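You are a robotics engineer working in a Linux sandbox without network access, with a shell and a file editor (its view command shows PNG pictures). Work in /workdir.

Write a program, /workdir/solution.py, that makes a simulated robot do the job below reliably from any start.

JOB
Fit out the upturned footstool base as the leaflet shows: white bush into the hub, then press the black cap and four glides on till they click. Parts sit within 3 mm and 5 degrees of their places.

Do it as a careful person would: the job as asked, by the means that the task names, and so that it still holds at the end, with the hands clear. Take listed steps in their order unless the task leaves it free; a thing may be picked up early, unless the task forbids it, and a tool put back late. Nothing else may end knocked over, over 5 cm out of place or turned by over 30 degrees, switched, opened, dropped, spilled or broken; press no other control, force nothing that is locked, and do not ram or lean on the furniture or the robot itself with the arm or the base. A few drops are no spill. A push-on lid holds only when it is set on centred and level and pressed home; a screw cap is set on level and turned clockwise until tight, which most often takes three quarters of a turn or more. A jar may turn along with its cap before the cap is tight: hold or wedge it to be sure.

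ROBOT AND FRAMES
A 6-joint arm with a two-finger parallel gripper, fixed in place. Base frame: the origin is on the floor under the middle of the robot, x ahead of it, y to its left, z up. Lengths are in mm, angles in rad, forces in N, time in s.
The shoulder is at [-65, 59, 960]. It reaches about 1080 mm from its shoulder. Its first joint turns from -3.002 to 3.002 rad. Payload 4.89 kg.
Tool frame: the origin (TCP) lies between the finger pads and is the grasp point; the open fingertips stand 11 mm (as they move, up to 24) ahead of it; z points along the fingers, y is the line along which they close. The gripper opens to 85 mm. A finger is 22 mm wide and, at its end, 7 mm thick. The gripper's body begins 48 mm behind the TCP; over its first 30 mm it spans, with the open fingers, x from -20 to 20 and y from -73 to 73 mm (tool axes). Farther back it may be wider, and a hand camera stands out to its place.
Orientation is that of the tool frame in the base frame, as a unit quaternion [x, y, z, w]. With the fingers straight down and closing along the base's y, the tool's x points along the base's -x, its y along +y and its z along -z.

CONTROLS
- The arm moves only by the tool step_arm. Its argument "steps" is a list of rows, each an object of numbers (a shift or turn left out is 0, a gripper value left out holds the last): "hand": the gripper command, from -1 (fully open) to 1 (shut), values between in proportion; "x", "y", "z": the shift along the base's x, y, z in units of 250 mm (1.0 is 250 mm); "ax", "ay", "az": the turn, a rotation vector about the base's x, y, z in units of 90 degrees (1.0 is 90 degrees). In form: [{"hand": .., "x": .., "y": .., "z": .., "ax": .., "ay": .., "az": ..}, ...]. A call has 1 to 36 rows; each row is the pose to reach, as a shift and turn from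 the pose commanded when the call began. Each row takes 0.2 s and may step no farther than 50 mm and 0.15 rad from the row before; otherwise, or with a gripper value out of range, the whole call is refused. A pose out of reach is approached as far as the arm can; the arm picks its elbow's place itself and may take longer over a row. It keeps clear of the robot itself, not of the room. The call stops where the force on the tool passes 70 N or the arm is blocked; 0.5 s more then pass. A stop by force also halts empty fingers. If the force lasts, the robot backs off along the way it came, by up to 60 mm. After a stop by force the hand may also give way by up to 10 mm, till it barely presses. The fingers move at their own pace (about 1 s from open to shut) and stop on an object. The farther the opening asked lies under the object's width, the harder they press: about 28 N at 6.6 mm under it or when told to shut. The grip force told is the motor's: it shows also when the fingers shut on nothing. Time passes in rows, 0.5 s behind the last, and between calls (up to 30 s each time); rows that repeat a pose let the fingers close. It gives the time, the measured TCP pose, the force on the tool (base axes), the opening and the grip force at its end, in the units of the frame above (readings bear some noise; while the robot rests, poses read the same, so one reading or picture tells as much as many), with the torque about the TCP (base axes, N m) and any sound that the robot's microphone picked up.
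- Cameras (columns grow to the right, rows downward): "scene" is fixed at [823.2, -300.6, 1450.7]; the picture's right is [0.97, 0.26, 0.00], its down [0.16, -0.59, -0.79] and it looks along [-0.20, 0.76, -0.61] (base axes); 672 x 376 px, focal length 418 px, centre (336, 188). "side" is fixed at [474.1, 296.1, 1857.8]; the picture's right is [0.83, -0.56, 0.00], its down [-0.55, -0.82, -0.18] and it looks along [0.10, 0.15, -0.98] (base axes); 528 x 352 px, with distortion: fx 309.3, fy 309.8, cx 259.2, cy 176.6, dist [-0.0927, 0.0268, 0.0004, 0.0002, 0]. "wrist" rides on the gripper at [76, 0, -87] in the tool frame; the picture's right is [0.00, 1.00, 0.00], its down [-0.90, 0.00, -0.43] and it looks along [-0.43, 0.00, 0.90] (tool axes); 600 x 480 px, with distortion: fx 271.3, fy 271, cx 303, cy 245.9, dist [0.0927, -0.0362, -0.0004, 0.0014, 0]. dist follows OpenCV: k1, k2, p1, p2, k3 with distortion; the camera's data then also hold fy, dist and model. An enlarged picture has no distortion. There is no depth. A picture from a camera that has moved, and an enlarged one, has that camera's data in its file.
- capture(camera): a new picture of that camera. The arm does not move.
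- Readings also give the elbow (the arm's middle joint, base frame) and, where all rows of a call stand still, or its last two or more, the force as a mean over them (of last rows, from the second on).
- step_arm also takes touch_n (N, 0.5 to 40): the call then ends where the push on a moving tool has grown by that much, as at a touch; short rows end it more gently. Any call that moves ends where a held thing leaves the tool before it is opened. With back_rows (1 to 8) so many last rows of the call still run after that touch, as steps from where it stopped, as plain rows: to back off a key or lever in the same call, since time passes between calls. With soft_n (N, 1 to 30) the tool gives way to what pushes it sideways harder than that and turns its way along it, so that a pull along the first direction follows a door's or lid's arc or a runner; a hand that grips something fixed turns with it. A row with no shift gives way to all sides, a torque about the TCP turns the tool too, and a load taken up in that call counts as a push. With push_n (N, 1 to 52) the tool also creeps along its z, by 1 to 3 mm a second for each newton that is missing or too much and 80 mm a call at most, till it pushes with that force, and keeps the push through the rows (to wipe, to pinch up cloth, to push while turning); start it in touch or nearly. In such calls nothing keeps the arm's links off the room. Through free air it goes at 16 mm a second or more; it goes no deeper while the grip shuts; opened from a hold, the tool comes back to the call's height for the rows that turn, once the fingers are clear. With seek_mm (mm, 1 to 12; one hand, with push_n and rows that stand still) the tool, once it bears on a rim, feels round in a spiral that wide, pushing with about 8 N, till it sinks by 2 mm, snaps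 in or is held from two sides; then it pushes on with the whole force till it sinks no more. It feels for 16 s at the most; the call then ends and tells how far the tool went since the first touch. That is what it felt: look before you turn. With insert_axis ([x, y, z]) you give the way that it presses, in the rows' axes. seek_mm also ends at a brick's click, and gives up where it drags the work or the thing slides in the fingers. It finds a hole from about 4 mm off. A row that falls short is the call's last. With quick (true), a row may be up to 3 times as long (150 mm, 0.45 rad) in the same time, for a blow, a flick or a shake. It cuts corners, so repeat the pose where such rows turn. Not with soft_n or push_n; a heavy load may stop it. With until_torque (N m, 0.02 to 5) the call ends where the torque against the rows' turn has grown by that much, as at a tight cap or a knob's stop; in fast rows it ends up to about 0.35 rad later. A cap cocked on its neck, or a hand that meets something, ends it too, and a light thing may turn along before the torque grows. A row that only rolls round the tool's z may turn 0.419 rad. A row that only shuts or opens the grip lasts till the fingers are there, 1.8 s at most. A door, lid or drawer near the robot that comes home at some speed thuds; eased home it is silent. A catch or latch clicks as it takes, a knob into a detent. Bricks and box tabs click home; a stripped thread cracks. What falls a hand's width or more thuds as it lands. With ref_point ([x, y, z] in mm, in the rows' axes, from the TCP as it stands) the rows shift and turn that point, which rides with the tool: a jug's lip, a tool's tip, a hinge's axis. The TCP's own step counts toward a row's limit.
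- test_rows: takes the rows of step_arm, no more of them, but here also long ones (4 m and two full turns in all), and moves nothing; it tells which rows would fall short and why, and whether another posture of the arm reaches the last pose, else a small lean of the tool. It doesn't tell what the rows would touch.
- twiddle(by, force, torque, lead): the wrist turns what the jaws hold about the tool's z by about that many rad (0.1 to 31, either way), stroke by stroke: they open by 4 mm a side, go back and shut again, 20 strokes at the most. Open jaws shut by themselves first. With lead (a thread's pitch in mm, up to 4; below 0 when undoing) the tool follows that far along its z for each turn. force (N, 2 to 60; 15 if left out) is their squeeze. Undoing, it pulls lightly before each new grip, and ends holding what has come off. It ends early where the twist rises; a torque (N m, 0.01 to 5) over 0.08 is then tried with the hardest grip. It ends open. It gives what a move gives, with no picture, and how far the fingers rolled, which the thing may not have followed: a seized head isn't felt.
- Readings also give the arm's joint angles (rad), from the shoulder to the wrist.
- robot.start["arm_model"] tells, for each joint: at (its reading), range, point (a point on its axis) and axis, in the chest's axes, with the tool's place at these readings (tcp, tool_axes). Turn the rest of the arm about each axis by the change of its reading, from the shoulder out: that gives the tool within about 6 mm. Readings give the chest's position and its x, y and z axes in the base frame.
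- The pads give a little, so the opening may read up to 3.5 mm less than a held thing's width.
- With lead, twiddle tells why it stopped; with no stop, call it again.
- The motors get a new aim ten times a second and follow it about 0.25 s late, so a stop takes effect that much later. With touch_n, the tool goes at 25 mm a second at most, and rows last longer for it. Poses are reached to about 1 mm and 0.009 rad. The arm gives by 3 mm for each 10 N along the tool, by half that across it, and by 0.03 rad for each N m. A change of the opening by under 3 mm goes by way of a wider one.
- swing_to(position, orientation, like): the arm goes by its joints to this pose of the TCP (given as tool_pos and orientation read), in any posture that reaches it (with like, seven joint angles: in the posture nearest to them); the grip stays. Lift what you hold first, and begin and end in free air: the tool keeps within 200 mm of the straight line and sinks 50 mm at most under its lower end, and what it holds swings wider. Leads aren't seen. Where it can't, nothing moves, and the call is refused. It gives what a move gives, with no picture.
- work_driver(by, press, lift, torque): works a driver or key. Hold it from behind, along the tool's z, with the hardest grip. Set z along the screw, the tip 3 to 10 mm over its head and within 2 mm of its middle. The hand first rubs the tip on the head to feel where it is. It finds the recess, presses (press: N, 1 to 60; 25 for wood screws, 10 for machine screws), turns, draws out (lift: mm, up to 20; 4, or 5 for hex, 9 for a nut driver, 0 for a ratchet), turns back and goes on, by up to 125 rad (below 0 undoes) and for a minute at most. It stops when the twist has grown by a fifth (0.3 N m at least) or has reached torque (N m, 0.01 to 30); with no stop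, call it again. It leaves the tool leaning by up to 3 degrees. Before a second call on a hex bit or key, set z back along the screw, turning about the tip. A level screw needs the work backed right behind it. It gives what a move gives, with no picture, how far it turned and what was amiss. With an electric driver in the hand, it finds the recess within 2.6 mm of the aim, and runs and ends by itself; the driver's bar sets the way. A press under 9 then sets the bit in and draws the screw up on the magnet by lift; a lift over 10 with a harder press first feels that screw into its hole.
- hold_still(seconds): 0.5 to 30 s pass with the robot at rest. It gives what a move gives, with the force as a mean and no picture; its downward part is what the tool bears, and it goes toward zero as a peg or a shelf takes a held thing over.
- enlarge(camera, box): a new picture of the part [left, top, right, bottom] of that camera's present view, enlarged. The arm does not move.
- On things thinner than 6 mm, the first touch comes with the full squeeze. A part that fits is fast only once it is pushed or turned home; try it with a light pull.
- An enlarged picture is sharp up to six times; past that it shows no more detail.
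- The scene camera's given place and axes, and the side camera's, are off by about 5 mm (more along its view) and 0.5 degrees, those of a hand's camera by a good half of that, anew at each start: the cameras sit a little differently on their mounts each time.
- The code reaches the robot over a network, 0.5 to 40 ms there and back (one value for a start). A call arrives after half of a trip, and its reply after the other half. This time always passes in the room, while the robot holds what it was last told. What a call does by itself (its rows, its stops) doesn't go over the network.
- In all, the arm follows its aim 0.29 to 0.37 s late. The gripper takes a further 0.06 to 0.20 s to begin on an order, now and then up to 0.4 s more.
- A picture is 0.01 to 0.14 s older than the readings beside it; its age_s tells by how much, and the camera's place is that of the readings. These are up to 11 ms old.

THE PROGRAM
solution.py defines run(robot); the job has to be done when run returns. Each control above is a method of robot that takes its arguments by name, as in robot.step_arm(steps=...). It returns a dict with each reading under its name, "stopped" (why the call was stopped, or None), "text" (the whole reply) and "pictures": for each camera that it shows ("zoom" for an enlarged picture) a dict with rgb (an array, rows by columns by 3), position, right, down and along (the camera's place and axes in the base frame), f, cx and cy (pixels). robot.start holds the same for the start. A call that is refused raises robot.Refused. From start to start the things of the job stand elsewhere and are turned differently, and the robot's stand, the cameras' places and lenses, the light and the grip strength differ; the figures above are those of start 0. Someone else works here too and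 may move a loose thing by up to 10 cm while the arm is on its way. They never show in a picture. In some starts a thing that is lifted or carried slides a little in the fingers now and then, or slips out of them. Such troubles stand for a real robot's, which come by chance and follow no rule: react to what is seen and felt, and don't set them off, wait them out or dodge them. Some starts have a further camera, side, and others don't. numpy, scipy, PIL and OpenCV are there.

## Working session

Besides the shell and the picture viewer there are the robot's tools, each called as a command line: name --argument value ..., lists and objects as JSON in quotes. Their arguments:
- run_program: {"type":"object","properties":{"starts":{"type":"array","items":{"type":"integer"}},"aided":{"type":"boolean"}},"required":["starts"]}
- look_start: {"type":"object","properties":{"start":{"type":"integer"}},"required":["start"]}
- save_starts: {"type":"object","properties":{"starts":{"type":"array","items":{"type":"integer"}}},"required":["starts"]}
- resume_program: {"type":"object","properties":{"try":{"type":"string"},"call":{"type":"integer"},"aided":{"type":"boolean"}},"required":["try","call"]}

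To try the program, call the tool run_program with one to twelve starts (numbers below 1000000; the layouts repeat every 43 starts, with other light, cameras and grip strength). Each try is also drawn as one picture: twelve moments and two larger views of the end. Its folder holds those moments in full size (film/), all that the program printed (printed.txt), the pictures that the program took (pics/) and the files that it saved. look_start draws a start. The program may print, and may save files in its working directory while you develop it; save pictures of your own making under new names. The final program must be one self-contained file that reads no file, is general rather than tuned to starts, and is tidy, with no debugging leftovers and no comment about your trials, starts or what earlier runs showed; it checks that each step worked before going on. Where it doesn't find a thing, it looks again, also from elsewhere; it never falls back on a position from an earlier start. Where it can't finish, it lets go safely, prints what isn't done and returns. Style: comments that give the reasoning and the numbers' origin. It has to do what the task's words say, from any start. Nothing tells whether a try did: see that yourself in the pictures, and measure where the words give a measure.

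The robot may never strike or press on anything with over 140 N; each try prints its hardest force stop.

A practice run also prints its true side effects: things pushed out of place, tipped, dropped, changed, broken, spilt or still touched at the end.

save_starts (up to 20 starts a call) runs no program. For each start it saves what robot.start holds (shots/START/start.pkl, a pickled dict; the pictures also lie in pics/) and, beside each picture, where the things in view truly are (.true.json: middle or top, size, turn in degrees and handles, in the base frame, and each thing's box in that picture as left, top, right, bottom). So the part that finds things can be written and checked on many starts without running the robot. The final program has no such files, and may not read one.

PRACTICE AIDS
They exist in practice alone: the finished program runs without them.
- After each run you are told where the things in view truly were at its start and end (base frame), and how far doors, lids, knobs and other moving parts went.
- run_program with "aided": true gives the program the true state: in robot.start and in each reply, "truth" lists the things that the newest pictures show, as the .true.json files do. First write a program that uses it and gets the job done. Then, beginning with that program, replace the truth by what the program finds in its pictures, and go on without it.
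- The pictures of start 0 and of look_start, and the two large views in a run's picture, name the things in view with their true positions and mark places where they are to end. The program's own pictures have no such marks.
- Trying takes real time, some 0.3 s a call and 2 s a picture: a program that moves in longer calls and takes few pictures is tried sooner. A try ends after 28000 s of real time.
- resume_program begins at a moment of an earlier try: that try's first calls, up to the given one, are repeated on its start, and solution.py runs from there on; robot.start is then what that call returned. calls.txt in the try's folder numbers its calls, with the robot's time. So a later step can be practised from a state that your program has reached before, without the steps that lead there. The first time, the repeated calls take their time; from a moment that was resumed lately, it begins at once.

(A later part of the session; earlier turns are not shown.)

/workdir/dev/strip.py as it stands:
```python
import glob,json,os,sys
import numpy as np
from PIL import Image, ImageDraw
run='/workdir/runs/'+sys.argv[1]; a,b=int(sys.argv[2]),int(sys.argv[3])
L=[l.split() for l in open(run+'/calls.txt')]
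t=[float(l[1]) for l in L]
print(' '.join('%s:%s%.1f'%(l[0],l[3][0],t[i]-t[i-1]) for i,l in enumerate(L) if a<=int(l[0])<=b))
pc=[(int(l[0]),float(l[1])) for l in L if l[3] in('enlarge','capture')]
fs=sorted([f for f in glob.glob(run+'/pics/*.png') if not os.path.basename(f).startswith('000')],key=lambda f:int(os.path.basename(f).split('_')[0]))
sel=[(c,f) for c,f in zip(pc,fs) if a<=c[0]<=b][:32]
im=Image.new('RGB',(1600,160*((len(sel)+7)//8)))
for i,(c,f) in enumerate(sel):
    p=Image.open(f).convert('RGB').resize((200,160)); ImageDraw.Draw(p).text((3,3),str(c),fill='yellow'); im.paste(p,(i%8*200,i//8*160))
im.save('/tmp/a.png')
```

View /tmp/a.png

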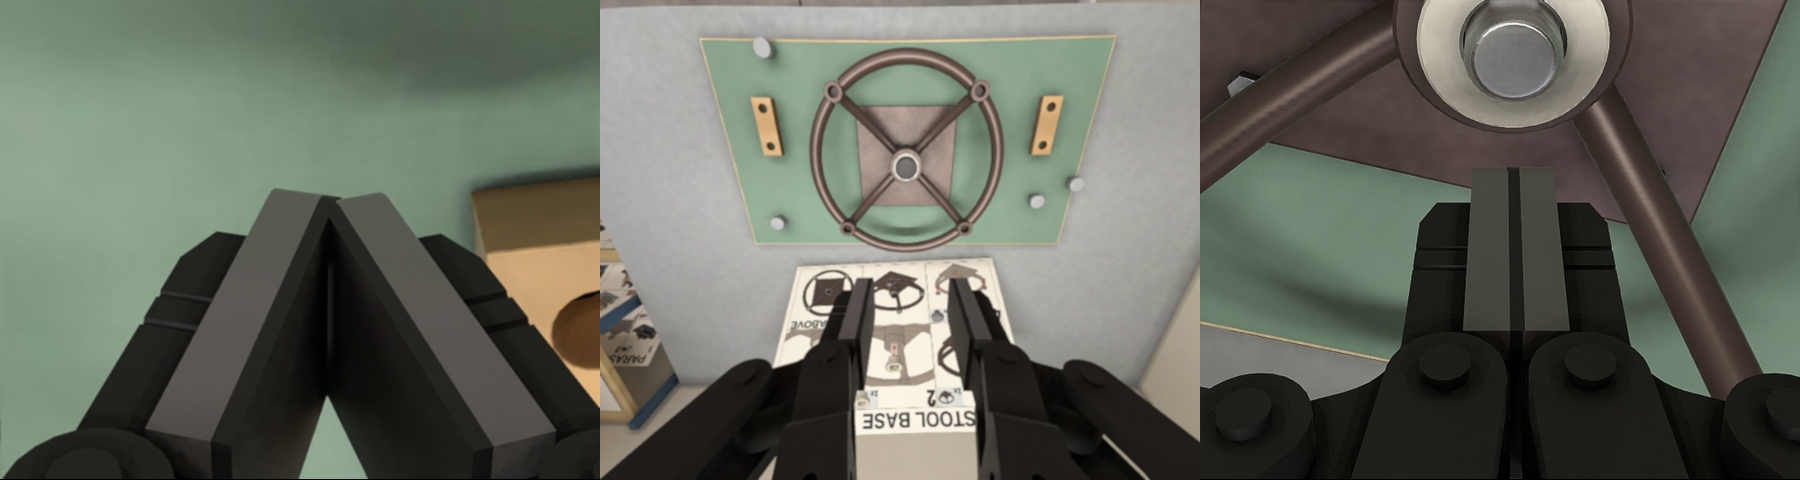

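View /tmp/b.png

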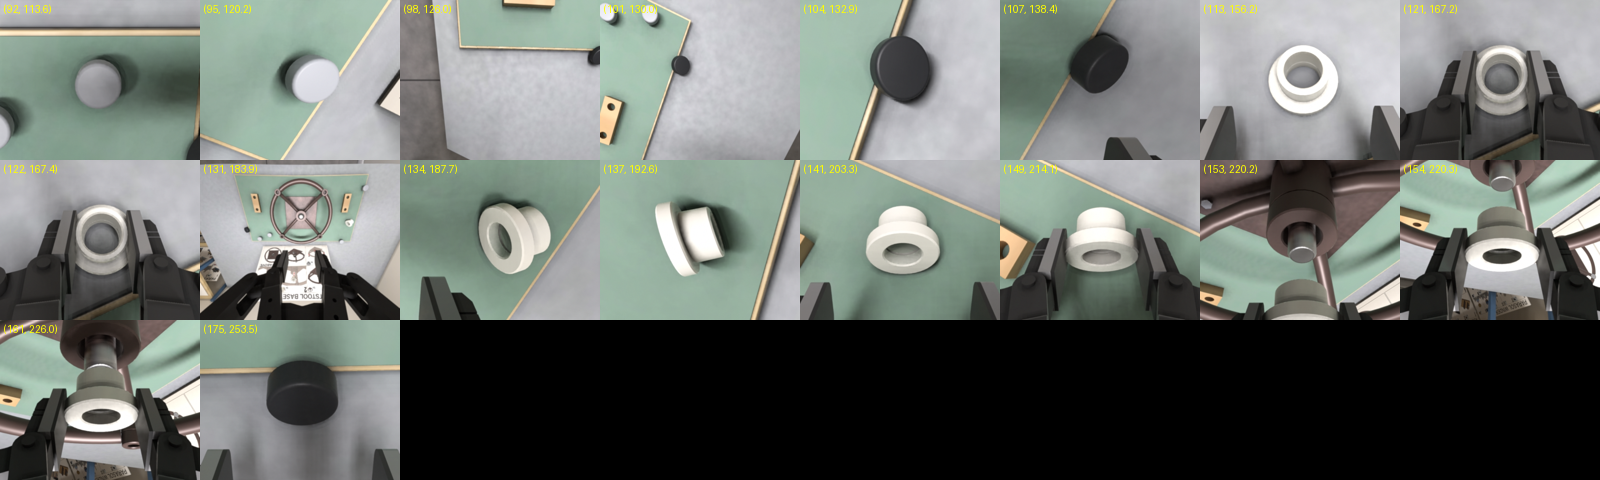

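```bash
cd /workdir; cmp solution.py dev/final_D.txt && echo same
```

```text
same
```

run_program --starts '[106,107,108,109,110,111,112,113,114,115,117,118]'

```text
start 106: the program ran to its end; ended at 400 s after 309 calls; force stops 0; side effects: none; picture: runs/045_start106/film.png
truly, at the start (base frame, mm): white hub bush middle [422.0, 653.0, 763.0], turned 52.0 degrees; black post cap middle [526.0, 125.0, 758.0], turned 168.0 degrees; grey foot glide middle [674.0, 609.0, 762.0], turned -96.0 degrees; grey foot glide middle [620.0, 650.0, 762.0], turned 110.0 degrees; grey foot glide middle [593.0, 101.0, 751.0], turned -133.0 degrees; grey foot glide middle [446.0, 146.0, 762.0], turned -35.0 degrees; footstool base middle [560.0, 420.0, 799.0], turned -90.0 degrees; footstool job board middle [560.0, 420.0, 753.0], turned -90.0 degrees
truly, at the end (base frame, mm): white hub bush middle [560.0, 420.0, 822.0], turned 30.0 degrees; black post cap middle [560.0, 420.0, 842.0], turned -163.0 degrees; grey foot glide middle [657.0, 517.0, 847.0], turned -103.0 degrees; grey foot glide middle [463.0, 517.0, 847.0], turned 125.0 degrees; grey foot glide middle [657.0, 323.0, 847.0], turned -118.0 degrees; grey foot glide middle [463.0, 323.0, 847.0], turned -21.0 degrees; footstool base middle [560.0, 420.0, 799.0], turned -90.0 degrees; footstool job board middle [560.0, 420.0, 753.0], turned -90.0 degrees; footstool leaflet middle [885.0, 455.0, 873.0], turned -84.0 degrees
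The bush, the cap and the four glides are fitted.

start 107: the program ran to its end; ended at 398 s after 306 calls; force stops 0; side effects: none; picture: runs/045_start107/film.png
truly, at the start (base frame, mm): white hub bush middle [550.0, 505.0, 763.0], turned 83.0 degrees; black post cap middle [788.0, 206.0, 758.0], turned -119.0 degrees; grey foot glide middle [393.0, 526.0, 751.0], turned -90.0 degrees; grey foot glide middle [349.0, 452.0, 762.0], turned 0.0 degrees; grey foot glide middle [751.0, -6.0, 762.0], turned -37.0 degrees; grey foot glide middle [671.0, 86.0, 762.0], turned 12.0 degrees; footstool base middle [594.0, 269.0, 799.0], turned -45.0 degrees; footstool job board middle [594.0, 269.0, 753.0], turned -45.0 degrees
truly, at the end (base frame, mm): white hub bush middle [594.0, 269.0, 822.0], turned 69.0 degrees; black post cap middle [594.0, 269.0, 841.0], turned -111.0 degrees; grey foot glide middle [594.0, 406.0, 847.0], turned -110.0 degrees; grey foot glide middle [457.0, 269.0, 847.0], turned -30.0 degrees; grey foot glide middle [731.0, 269.0, 847.0], turned -9.0 degrees; grey foot glide middle [594.0, 132.0, 847.0], turned 8.0 degrees; footstool base middle [594.0, 269.0, 799.0], turned -45.0 degrees; footstool job board middle [594.0, 269.0, 753.0], turned -45.0 degrees; footstool leaflet middle [813.0, 508.0, 873.0], turned -54.0 degrees
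The bush, the cap and the four glides are fitted.

start 108: the program ran to its end; ended at 514 s after 373 calls; force stops 0; side effects: none; picture: runs/045_start108/film.png
truly, at the start (base frame, mm): white hub bush middle [607.0, 620.0, 763.0], turned 9.0 degrees; black post cap middle [820.0, 187.0, 758.0], turned 141.0 degrees; grey foot glide middle [415.0, 696.0, 751.0], turned 77.0 degrees; grey foot glide middle [350.0, 528.0, 762.0], turned 160.0 degrees; grey foot glide middle [857.0, 225.0, 762.0], turned -117.0 degrees; grey foot glide middle [903.0, 250.0, 762.0], turned -19.0 degrees
truly, at the end (base frame, mm): white hub bush middle [665.0, 410.0, 822.0], turned -6.0 degrees; black post cap middle [665.0, 410.0, 841.0], turned 158.0 degrees; grey foot glide middle [665.0, 547.0, 847.0], turned -114.0 degrees; grey foot glide middle [528.0, 410.0, 847.0], turned 149.0 degrees; grey foot glide middle [802.0, 410.0, 847.0], turned -102.0 degrees; grey foot glide middle [665.0, 273.0, 847.0], turned -20.0 degrees; footstool base middle [665.0, 410.0, 799.0], turned -45.0 degrees; footstool leaflet middle [777.0, 708.0, 873.0], turned -47.0 degrees; footstool job board middle [665.0, 410.0, 753.0], turned -45.0 degrees
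The bush, the cap and the four glides are fitted.

start 109: the program ran to its end; ended at 413 s after 319 calls; force stops 0; side effects: none; picture: runs/045_start109/film.png
truly, at the start (base frame, mm): white hub bush middle [452.0, 349.0, 763.0], turned -169.0 degrees; black post cap middle [939.0, 226.0, 758.0], turned -161.0 degrees; grey foot glide middle [665.0, 552.0, 762.0], turned 87.0 degrees; grey foot glide middle [613.0, 479.0, 762.0], turned -107.0 degrees; grey foot glide middle [838.0, -8.0, 751.0], turned -37.0 degrees; grey foot glide middle [924.0, 138.0, 762.0], turned -78.0 degrees
truly, at the end (base frame, mm): white hub bush middle [700.0, 304.0, 822.0], turned 178.0 degrees; black post cap middle [700.0, 304.0, 841.0], turned -154.0 degrees; grey foot glide middle [563.0, 304.0, 847.0], turned 71.0 degrees; grey foot glide middle [700.0, 441.0, 847.0], turned -114.0 degrees; grey foot glide middle [700.0, 167.0, 847.0], turned -36.0 degrees; grey foot glide middle [837.0, 304.0, 847.0], turned -68.0 degrees; footstool base middle [700.0, 304.0, 799.0], turned -45.0 degrees; footstool job board middle [700.0, 304.0, 753.0], turned -45.0 degrees
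The bush, the cap and the four glides are fitted.

start 110: the program ran to its end; ended at 432 s after 337 calls; force stops 0; side effects: none; picture: runs/045_start110/film.png
truly, at the start (base frame, mm): white hub bush middle [338.0, 383.0, 763.0], turned 168.0 degrees; black post cap middle [887.0, 224.0, 758.0], turned 175.0 degrees; grey foot glide middle [543.0, 561.0, 762.0], turned -174.0 degrees; grey foot glide middle [496.0, 582.0, 762.0], turned -124.0 degrees; grey foot glide middle [695.0, 192.0, 762.0], turned 126.0 degrees; grey foot glide middle [853.0, 179.0, 762.0], turned 125.0 degrees; footstool base middle [594.0, 339.0, 799.0], turned -45.0 degrees; footstool job board middle [594.0, 339.0, 753.0], turned -45.0 degrees
truly, at the end (base frame, mm): white hub bush middle [594.0, 339.0, 822.0], turned 151.0 degrees; black post cap middle [594.0, 339.0, 841.0], turned -173.0 degrees; grey foot glide middle [594.0, 476.0, 847.0], turned 173.0 degrees; grey foot glide middle [457.0, 340.0, 847.0], turned -138.0 degrees; grey foot glide middle [594.0, 202.0, 847.0], turned 132.0 degrees; grey foot glide middle [731.0, 339.0, 847.0], turned 121.0 degrees; footstool base middle [594.0, 339.0, 799.0], turned -45.0 degrees; footstool job board middle [594.0, 339.0, 753.0], turned -45.0 degrees
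The bush, the cap and the four glides are fitted.

start 111: the program ran to its end; ended at 588 s after 411 calls; force stops 0; side effects: none; picture: runs/045_start111/film.png
truly, at the start (base frame, mm): white hub bush middle [441.0, 547.0, 763.0], turned 126.0 degrees; black post cap middle [888.0, 281.0, 758.0], turned -166.0 degrees; grey foot glide middle [401.0, 473.0, 752.0], turned 112.0 degrees; grey foot glide middle [405.0, 678.0, 751.0], turned 49.0 degrees; grey foot glide middle [823.0, 226.0, 762.0], turned -89.0 degrees; grey foot glide middle [868.0, 378.0, 762.0], turned -102.0 degrees
truly, at the end (base frame, mm): white hub bush middle [665.0, 481.0, 822.0], turned -151.0 degrees; black post cap middle [665.0, 481.0, 841.0], turned -150.0 degrees; grey foot glide middle [528.0, 481.0, 847.0], turned -130.0 degrees; grey foot glide middle [665.0, 618.0, 847.0], turned 35.0 degrees; grey foot glide middle [665.0, 344.0, 847.0], turned -6.0 degrees; grey foot glide middle [802.0, 481.0, 847.0], turned -105.0 degrees; footstool base middle [665.0, 481.0, 799.0], turned -45.0 degrees; footstool job board middle [665.0, 481.0, 753.0], turned -45.0 degrees; footstool leaflet middle [922.0, 691.0, 873.0], turned -53.0 degrees
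Trying again: the arm was stopped on its way (stopped in row 3: the held thing left the tool; the commanded pose is now the measured one)
The white bush has left the fingers.
Trying again: the glide does not sit squarely in the fingers
Trying again: the glide does not sit squarely in the fingers
The bush, the cap and the four glides are fitted.

start 112: the program ran to its end; ended at 404 s after 310 calls; force stops 0; side effects: none; picture: runs/045_start112/film.png
truly, at the start (base frame, mm): white hub bush middle [416.0, 466.0, 763.0], turned 145.0 degrees; black post cap middle [944.0, 230.0, 758.0], turned 4.0 degrees; grey foot glide middle [442.0, 565.0, 751.0], turned -54.0 degrees; grey foot glide middle [594.0, 523.0, 762.0], turned -148.0 degrees; grey foot glide middle [749.0, 98.0, 762.0], turned 102.0 degrees; grey foot glide middle [909.0, 297.0, 762.0], turned -85.0 degrees; footstool base middle [700.0, 375.0, 799.0], turned -45.0 degrees
truly, at the end (base frame, mm): white hub bush middle [700.0, 375.0, 822.0], turned 133.0 degrees; black post cap middle [700.0, 375.0, 841.0], turned 11.0 degrees; grey foot glide middle [563.0, 375.0, 847.0], turned -70.0 degrees; grey foot glide middle [700.0, 512.0, 847.0], turned -149.0 degrees; grey foot glide middle [700.0, 238.0, 847.0], turned 114.0 degrees; grey foot glide middle [837.0, 375.0, 847.0], turned -84.0 degrees; footstool base middle [700.0, 375.0, 799.0], turned -45.0 degrees; footstool job board middle [700.0, 375.0, 753.0], turned -45.0 degrees; footstool leaflet middle [899.0, 609.0, 873.0], turned -49.0 degrees
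The bush, the cap and the four glides are fitted.

start 113: the program ran to its end; ended at 396 s after 319 calls; force stops 0; side effects: none; picture: runs/045_start113/film.png
truly, at the start (base frame, mm): white hub bush middle [298.0, 530.0, 763.0], turned -24.0 degrees; black post cap middle [752.0, 107.0, 747.0], turned 88.0 degrees; grey foot glide middle [454.0, 706.0, 762.0], turned 167.0 degrees; grey foot glide middle [557.0, 634.0, 762.0], turned -43.0 degrees; grey foot glide middle [815.0, 366.0, 762.0], turned 42.0 degrees; grey foot glide middle [665.0, 187.0, 762.0], turned 65.0 degrees; footstool base middle [594.0, 410.0, 799.0], turned -45.0 degrees; footstool job board middle [594.0, 410.0, 753.0], turned -45.0 degrees
truly, at the end (base frame, mm): white hub bush middle [594.0, 410.0, 822.0], turned -53.0 degrees; black post cap middle [594.0, 410.0, 841.0], turned 111.0 degrees; grey foot glide middle [457.0, 410.0, 847.0], turned 156.0 degrees; grey foot glide middle [594.0, 547.0, 847.0], turned -45.0 degrees; grey foot glide middle [731.0, 410.0, 847.0], turned 44.0 degrees; grey foot glide middle [594.0, 273.0, 847.0], turned 82.0 degrees; footstool base middle [594.0, 410.0, 799.0], turned -45.0 degrees; footstool job board middle [594.0, 410.0, 753.0], turned -45.0 degrees; footstool leaflet middle [786.0, 682.0, 873.0], turned -44.0 degrees
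The bush, the cap and the four glides are fitted.

start 114: the program ran to its end; ended at 483 s after 341 calls; force stops 0; side effects: none; picture: runs/045_start114/film.png
truly, at the start (base frame, mm): white hub bush middle [422.0, 683.0, 752.0], turned 89.0 degrees; black post cap middle [921.0, 215.0, 754.0], turned 163.0 degrees; grey foot glide middle [570.0, 665.0, 762.0], turned 101.0 degrees; grey foot glide middle [337.0, 506.0, 762.0], turned 75.0 degrees; grey foot glide middle [846.0, 327.0, 762.0], turned 120.0 degrees; grey foot glide middle [907.0, 301.0, 762.0], turned 51.0 degrees
truly, at the end (base frame, mm): white hub bush middle [629.0, 375.0, 822.0], turned 45.0 degrees; black post cap middle [629.0, 375.0, 841.0], turned 173.0 degrees; grey foot glide middle [629.0, 512.0, 847.0], turned 81.0 degrees; grey foot glide middle [492.0, 375.0, 847.0], turned 61.0 degrees; grey foot glide middle [766.0, 375.0, 847.0], turned 119.0 degrees; grey foot glide middle [629.0, 238.0, 847.0], turned 45.0 degrees; footstool base middle [629.0, 375.0, 799.0], turned -45.0 degrees; footstool job board middle [629.0, 375.0, 753.0], turned -45.0 degrees; footstool leaflet middle [868.0, 560.0, 873.0], turned -44.0 degrees
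Trying again: the white bush is not where it was
The bush, the cap and the four glides are fitted.

start 115: the program ran to its end; ended at 457 s after 339 calls; force stops 0; side effects: none; picture: runs/045_start115/film.png
truly, at the start (base frame, mm): white hub bush middle [607.0, 774.0, 763.0], turned -52.0 degrees; black post cap middle [832.0, 375.0, 758.0], turned 171.0 degrees; grey foot glide middle [462.0, 688.0, 762.0], turned 124.0 degrees; grey foot glide middle [451.0, 537.0, 762.0], turned -19.0 degrees; grey foot glide middle [788.0, 191.0, 762.0], turned 58.0 degrees; grey foot glide middle [737.0, 283.0, 763.0], turned 42.0 degrees
truly, at the end (base frame, mm): white hub bush middle [665.0, 481.0, 822.0], turned -75.0 degrees; black post cap middle [665.0, 481.0, 841.0], turned -175.0 degrees; grey foot glide middle [665.0, 618.0, 847.0], turned 108.0 degrees; grey foot glide middle [528.0, 481.0, 847.0], turned -27.0 degrees; grey foot glide middle [665.0, 344.0, 847.0], turned 74.0 degrees; grey foot glide middle [802.0, 481.0, 847.0], turned 8.0 degrees; footstool base middle [665.0, 481.0, 799.0], turned -45.0 degrees; footstool job board middle [665.0, 481.0, 753.0], turned -45.0 degrees; footstool leaflet middle [851.0, 739.0, 873.0], turned -45.0 degrees
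The bush, the cap and the four glides are fitted.

start 117: the program ran to its end; ended at 490 s after 356 calls; force stops 0; side effects: none; picture: runs/045_start117/film.png
truly, at the start (base frame, mm): white hub bush middle [531.0, 495.0, 752.0], turned -115.0 degrees; black post cap middle [614.0, -122.0, 758.0], turned -98.0 degrees; grey foot glide middle [775.0, 429.0, 762.0], turned 114.0 degrees; grey foot glide middle [711.0, 524.0, 751.0], turned 176.0 degrees; grey foot glide middle [748.0, -47.0, 762.0], turned -102.0 degrees; grey foot glide middle [481.0, -36.0, 762.0], turned 84.0 degrees; footstool base middle [610.0, 170.0, 799.0], turned -90.0 degrees
truly, at the end (base frame, mm): white hub bush middle [610.0, 170.0, 822.0], turned -136.0 degrees; black post cap middle [610.0, 170.0, 841.0], turned -74.0 degrees; grey foot glide middle [707.0, 267.0, 847.0], turned 99.0 degrees; grey foot glide middle [513.0, 267.0, 847.0], turned -28.0 degrees; grey foot glide middle [707.0, 73.0, 847.0], turned -89.0 degrees; grey foot glide middle [513.0, 73.0, 847.0], turned 100.0 degrees; footstool base middle [610.0, 170.0, 799.0], turned -90.0 degrees; footstool job board middle [610.0, 170.0, 753.0], turned -90.0 degrees
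The bush, the cap and the four glides are fitted.

start 118: the program ran to its end; ended at 415 s after 306 calls; force stops 0; side effects: none; picture: runs/045_start118/film.png
truly, at the start (base frame, mm): white hub bush middle [497.0, 769.0, 763.0], turned -96.0 degrees; black post cap middle [691.0, 258.0, 758.0], turned -124.0 degrees; grey foot glide middle [419.0, 555.0, 762.0], turned -50.0 degrees; grey foot glide middle [374.0, 579.0, 762.0], turned 108.0 degrees; grey foot glide middle [739.0, 203.0, 762.0], turned 24.0 degrees; grey foot glide middle [823.0, 252.0, 751.0], turned 140.0 degrees
truly, at the end (base frame, mm): white hub bush middle [629.0, 516.0, 822.0], turned -122.0 degrees; black post cap middle [629.0, 516.0, 842.0], turned -109.0 degrees; grey foot glide middle [492.0, 515.0, 847.0], turned -49.0 degrees; grey foot glide middle [628.0, 653.0, 847.0], turned 93.0 degrees; grey foot glide middle [766.0, 517.0, 847.0], turned 44.0 degrees; grey foot glide middle [630.0, 379.0, 847.0], turned 156.0 degrees; footstool base middle [629.0, 516.0, 799.0], turned -45.0 degrees; footstool leaflet middle [894.0, 701.0, 873.0], turned -36.0 degrees; footstool job board middle [629.0, 516.0, 753.0], turned -45.0 degrees
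The bush, the cap and the four glides are fitted.
```

```bash
cd /workdir; python3 dev/strip.py 045_start111 205 411 | cut -c1-200; cmp solution.py dev/final_D.txt && echo same; python3 -m pyflakes solution.py 2>/dev/null; grep -n -i "open(\|pickle\|truth\|import \|start [0-9]\|trial\|debug" solution.py; grep -n "print(" solution.py
```

```text
205:e0.2 206:s1.8 207:s0.9 208:s0.8 209:h1.1 210:e0.0 211:s2.2 212:s1.4 213:s1.3 214:s1.8 215:s0.9 216:s0.8 217:s2.6 218:s1.7 219:s1.2 220:s2.8 221:s0.9 222:s2.9 223:s1.0 224:h1.1 225:e0.0 226:s2.5 22
same
15:from collections import namedtuple
16:from contextlib import suppress
17:from functools import lru_cache
18:from itertools import product
20:import cv2
21:import numpy as np
22:from scipy import ndimage, optimize
23:from scipy.spatial.transform import Rotation
1843:                    print(f"The {kind.name} has left the fingers.")
1850:                print("Trying again:", setback)
1870:            print("The base could not be put back where it stood.")
1883:        print("The bush, the cap and the four glides are fitted.")
1885:        print(f"Stopped: {trouble}. Not fitted: {', '.join(kind.name for kind, _ in steps) or 'none'}.")
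```

View /tmp/a.png

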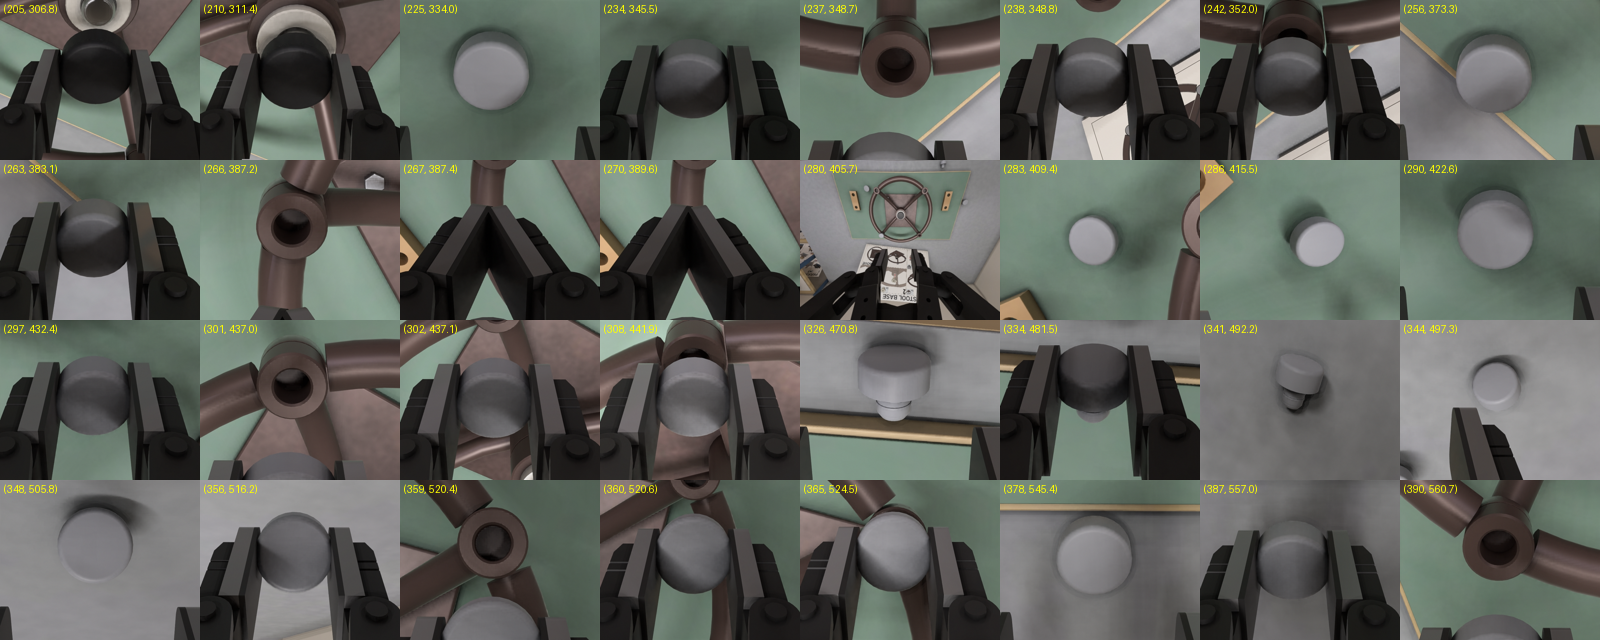

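View /workdir/runs/045_start111/film.png

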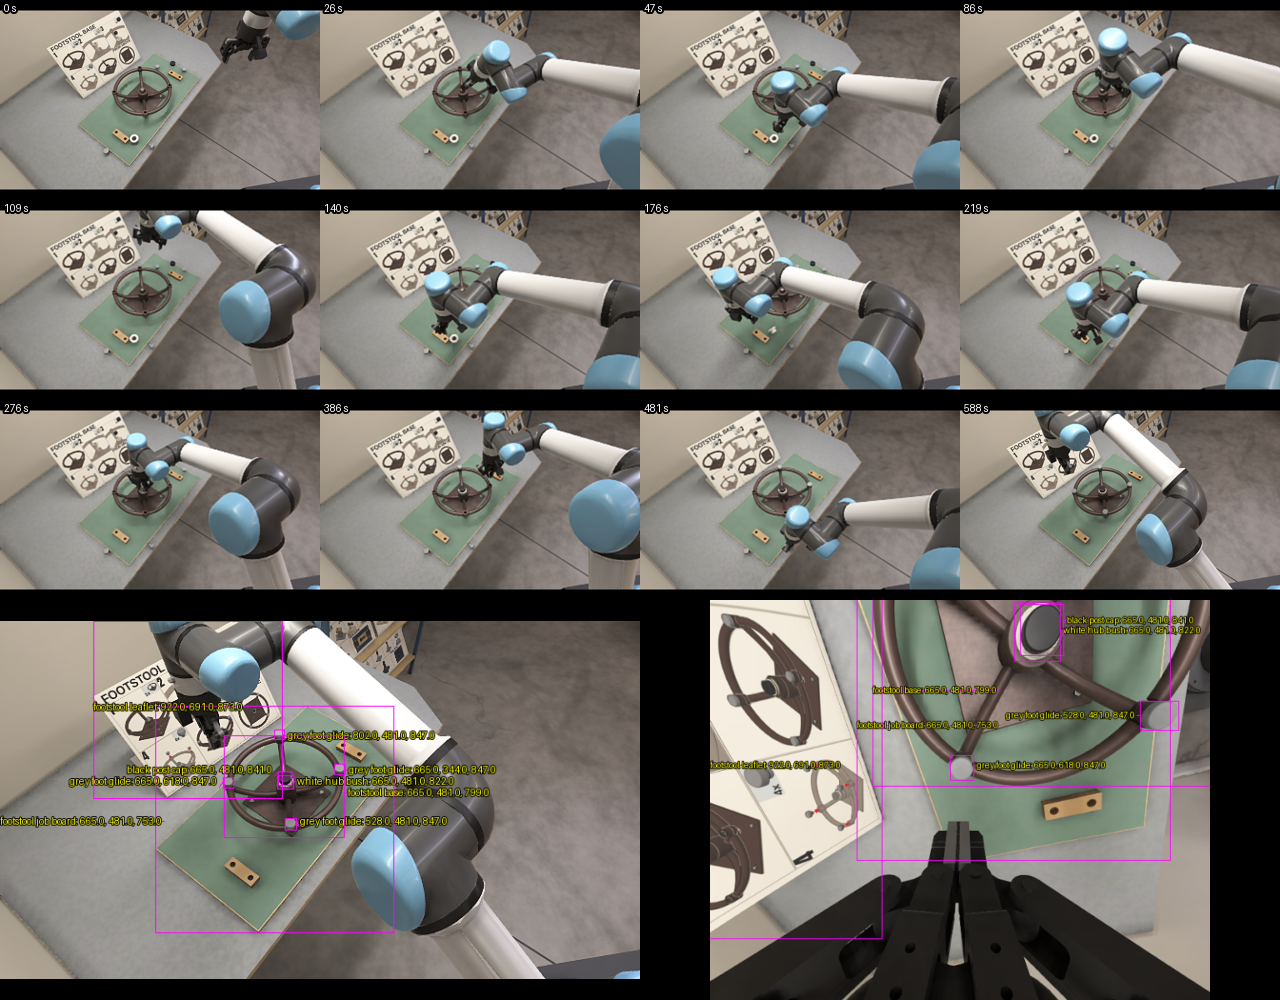

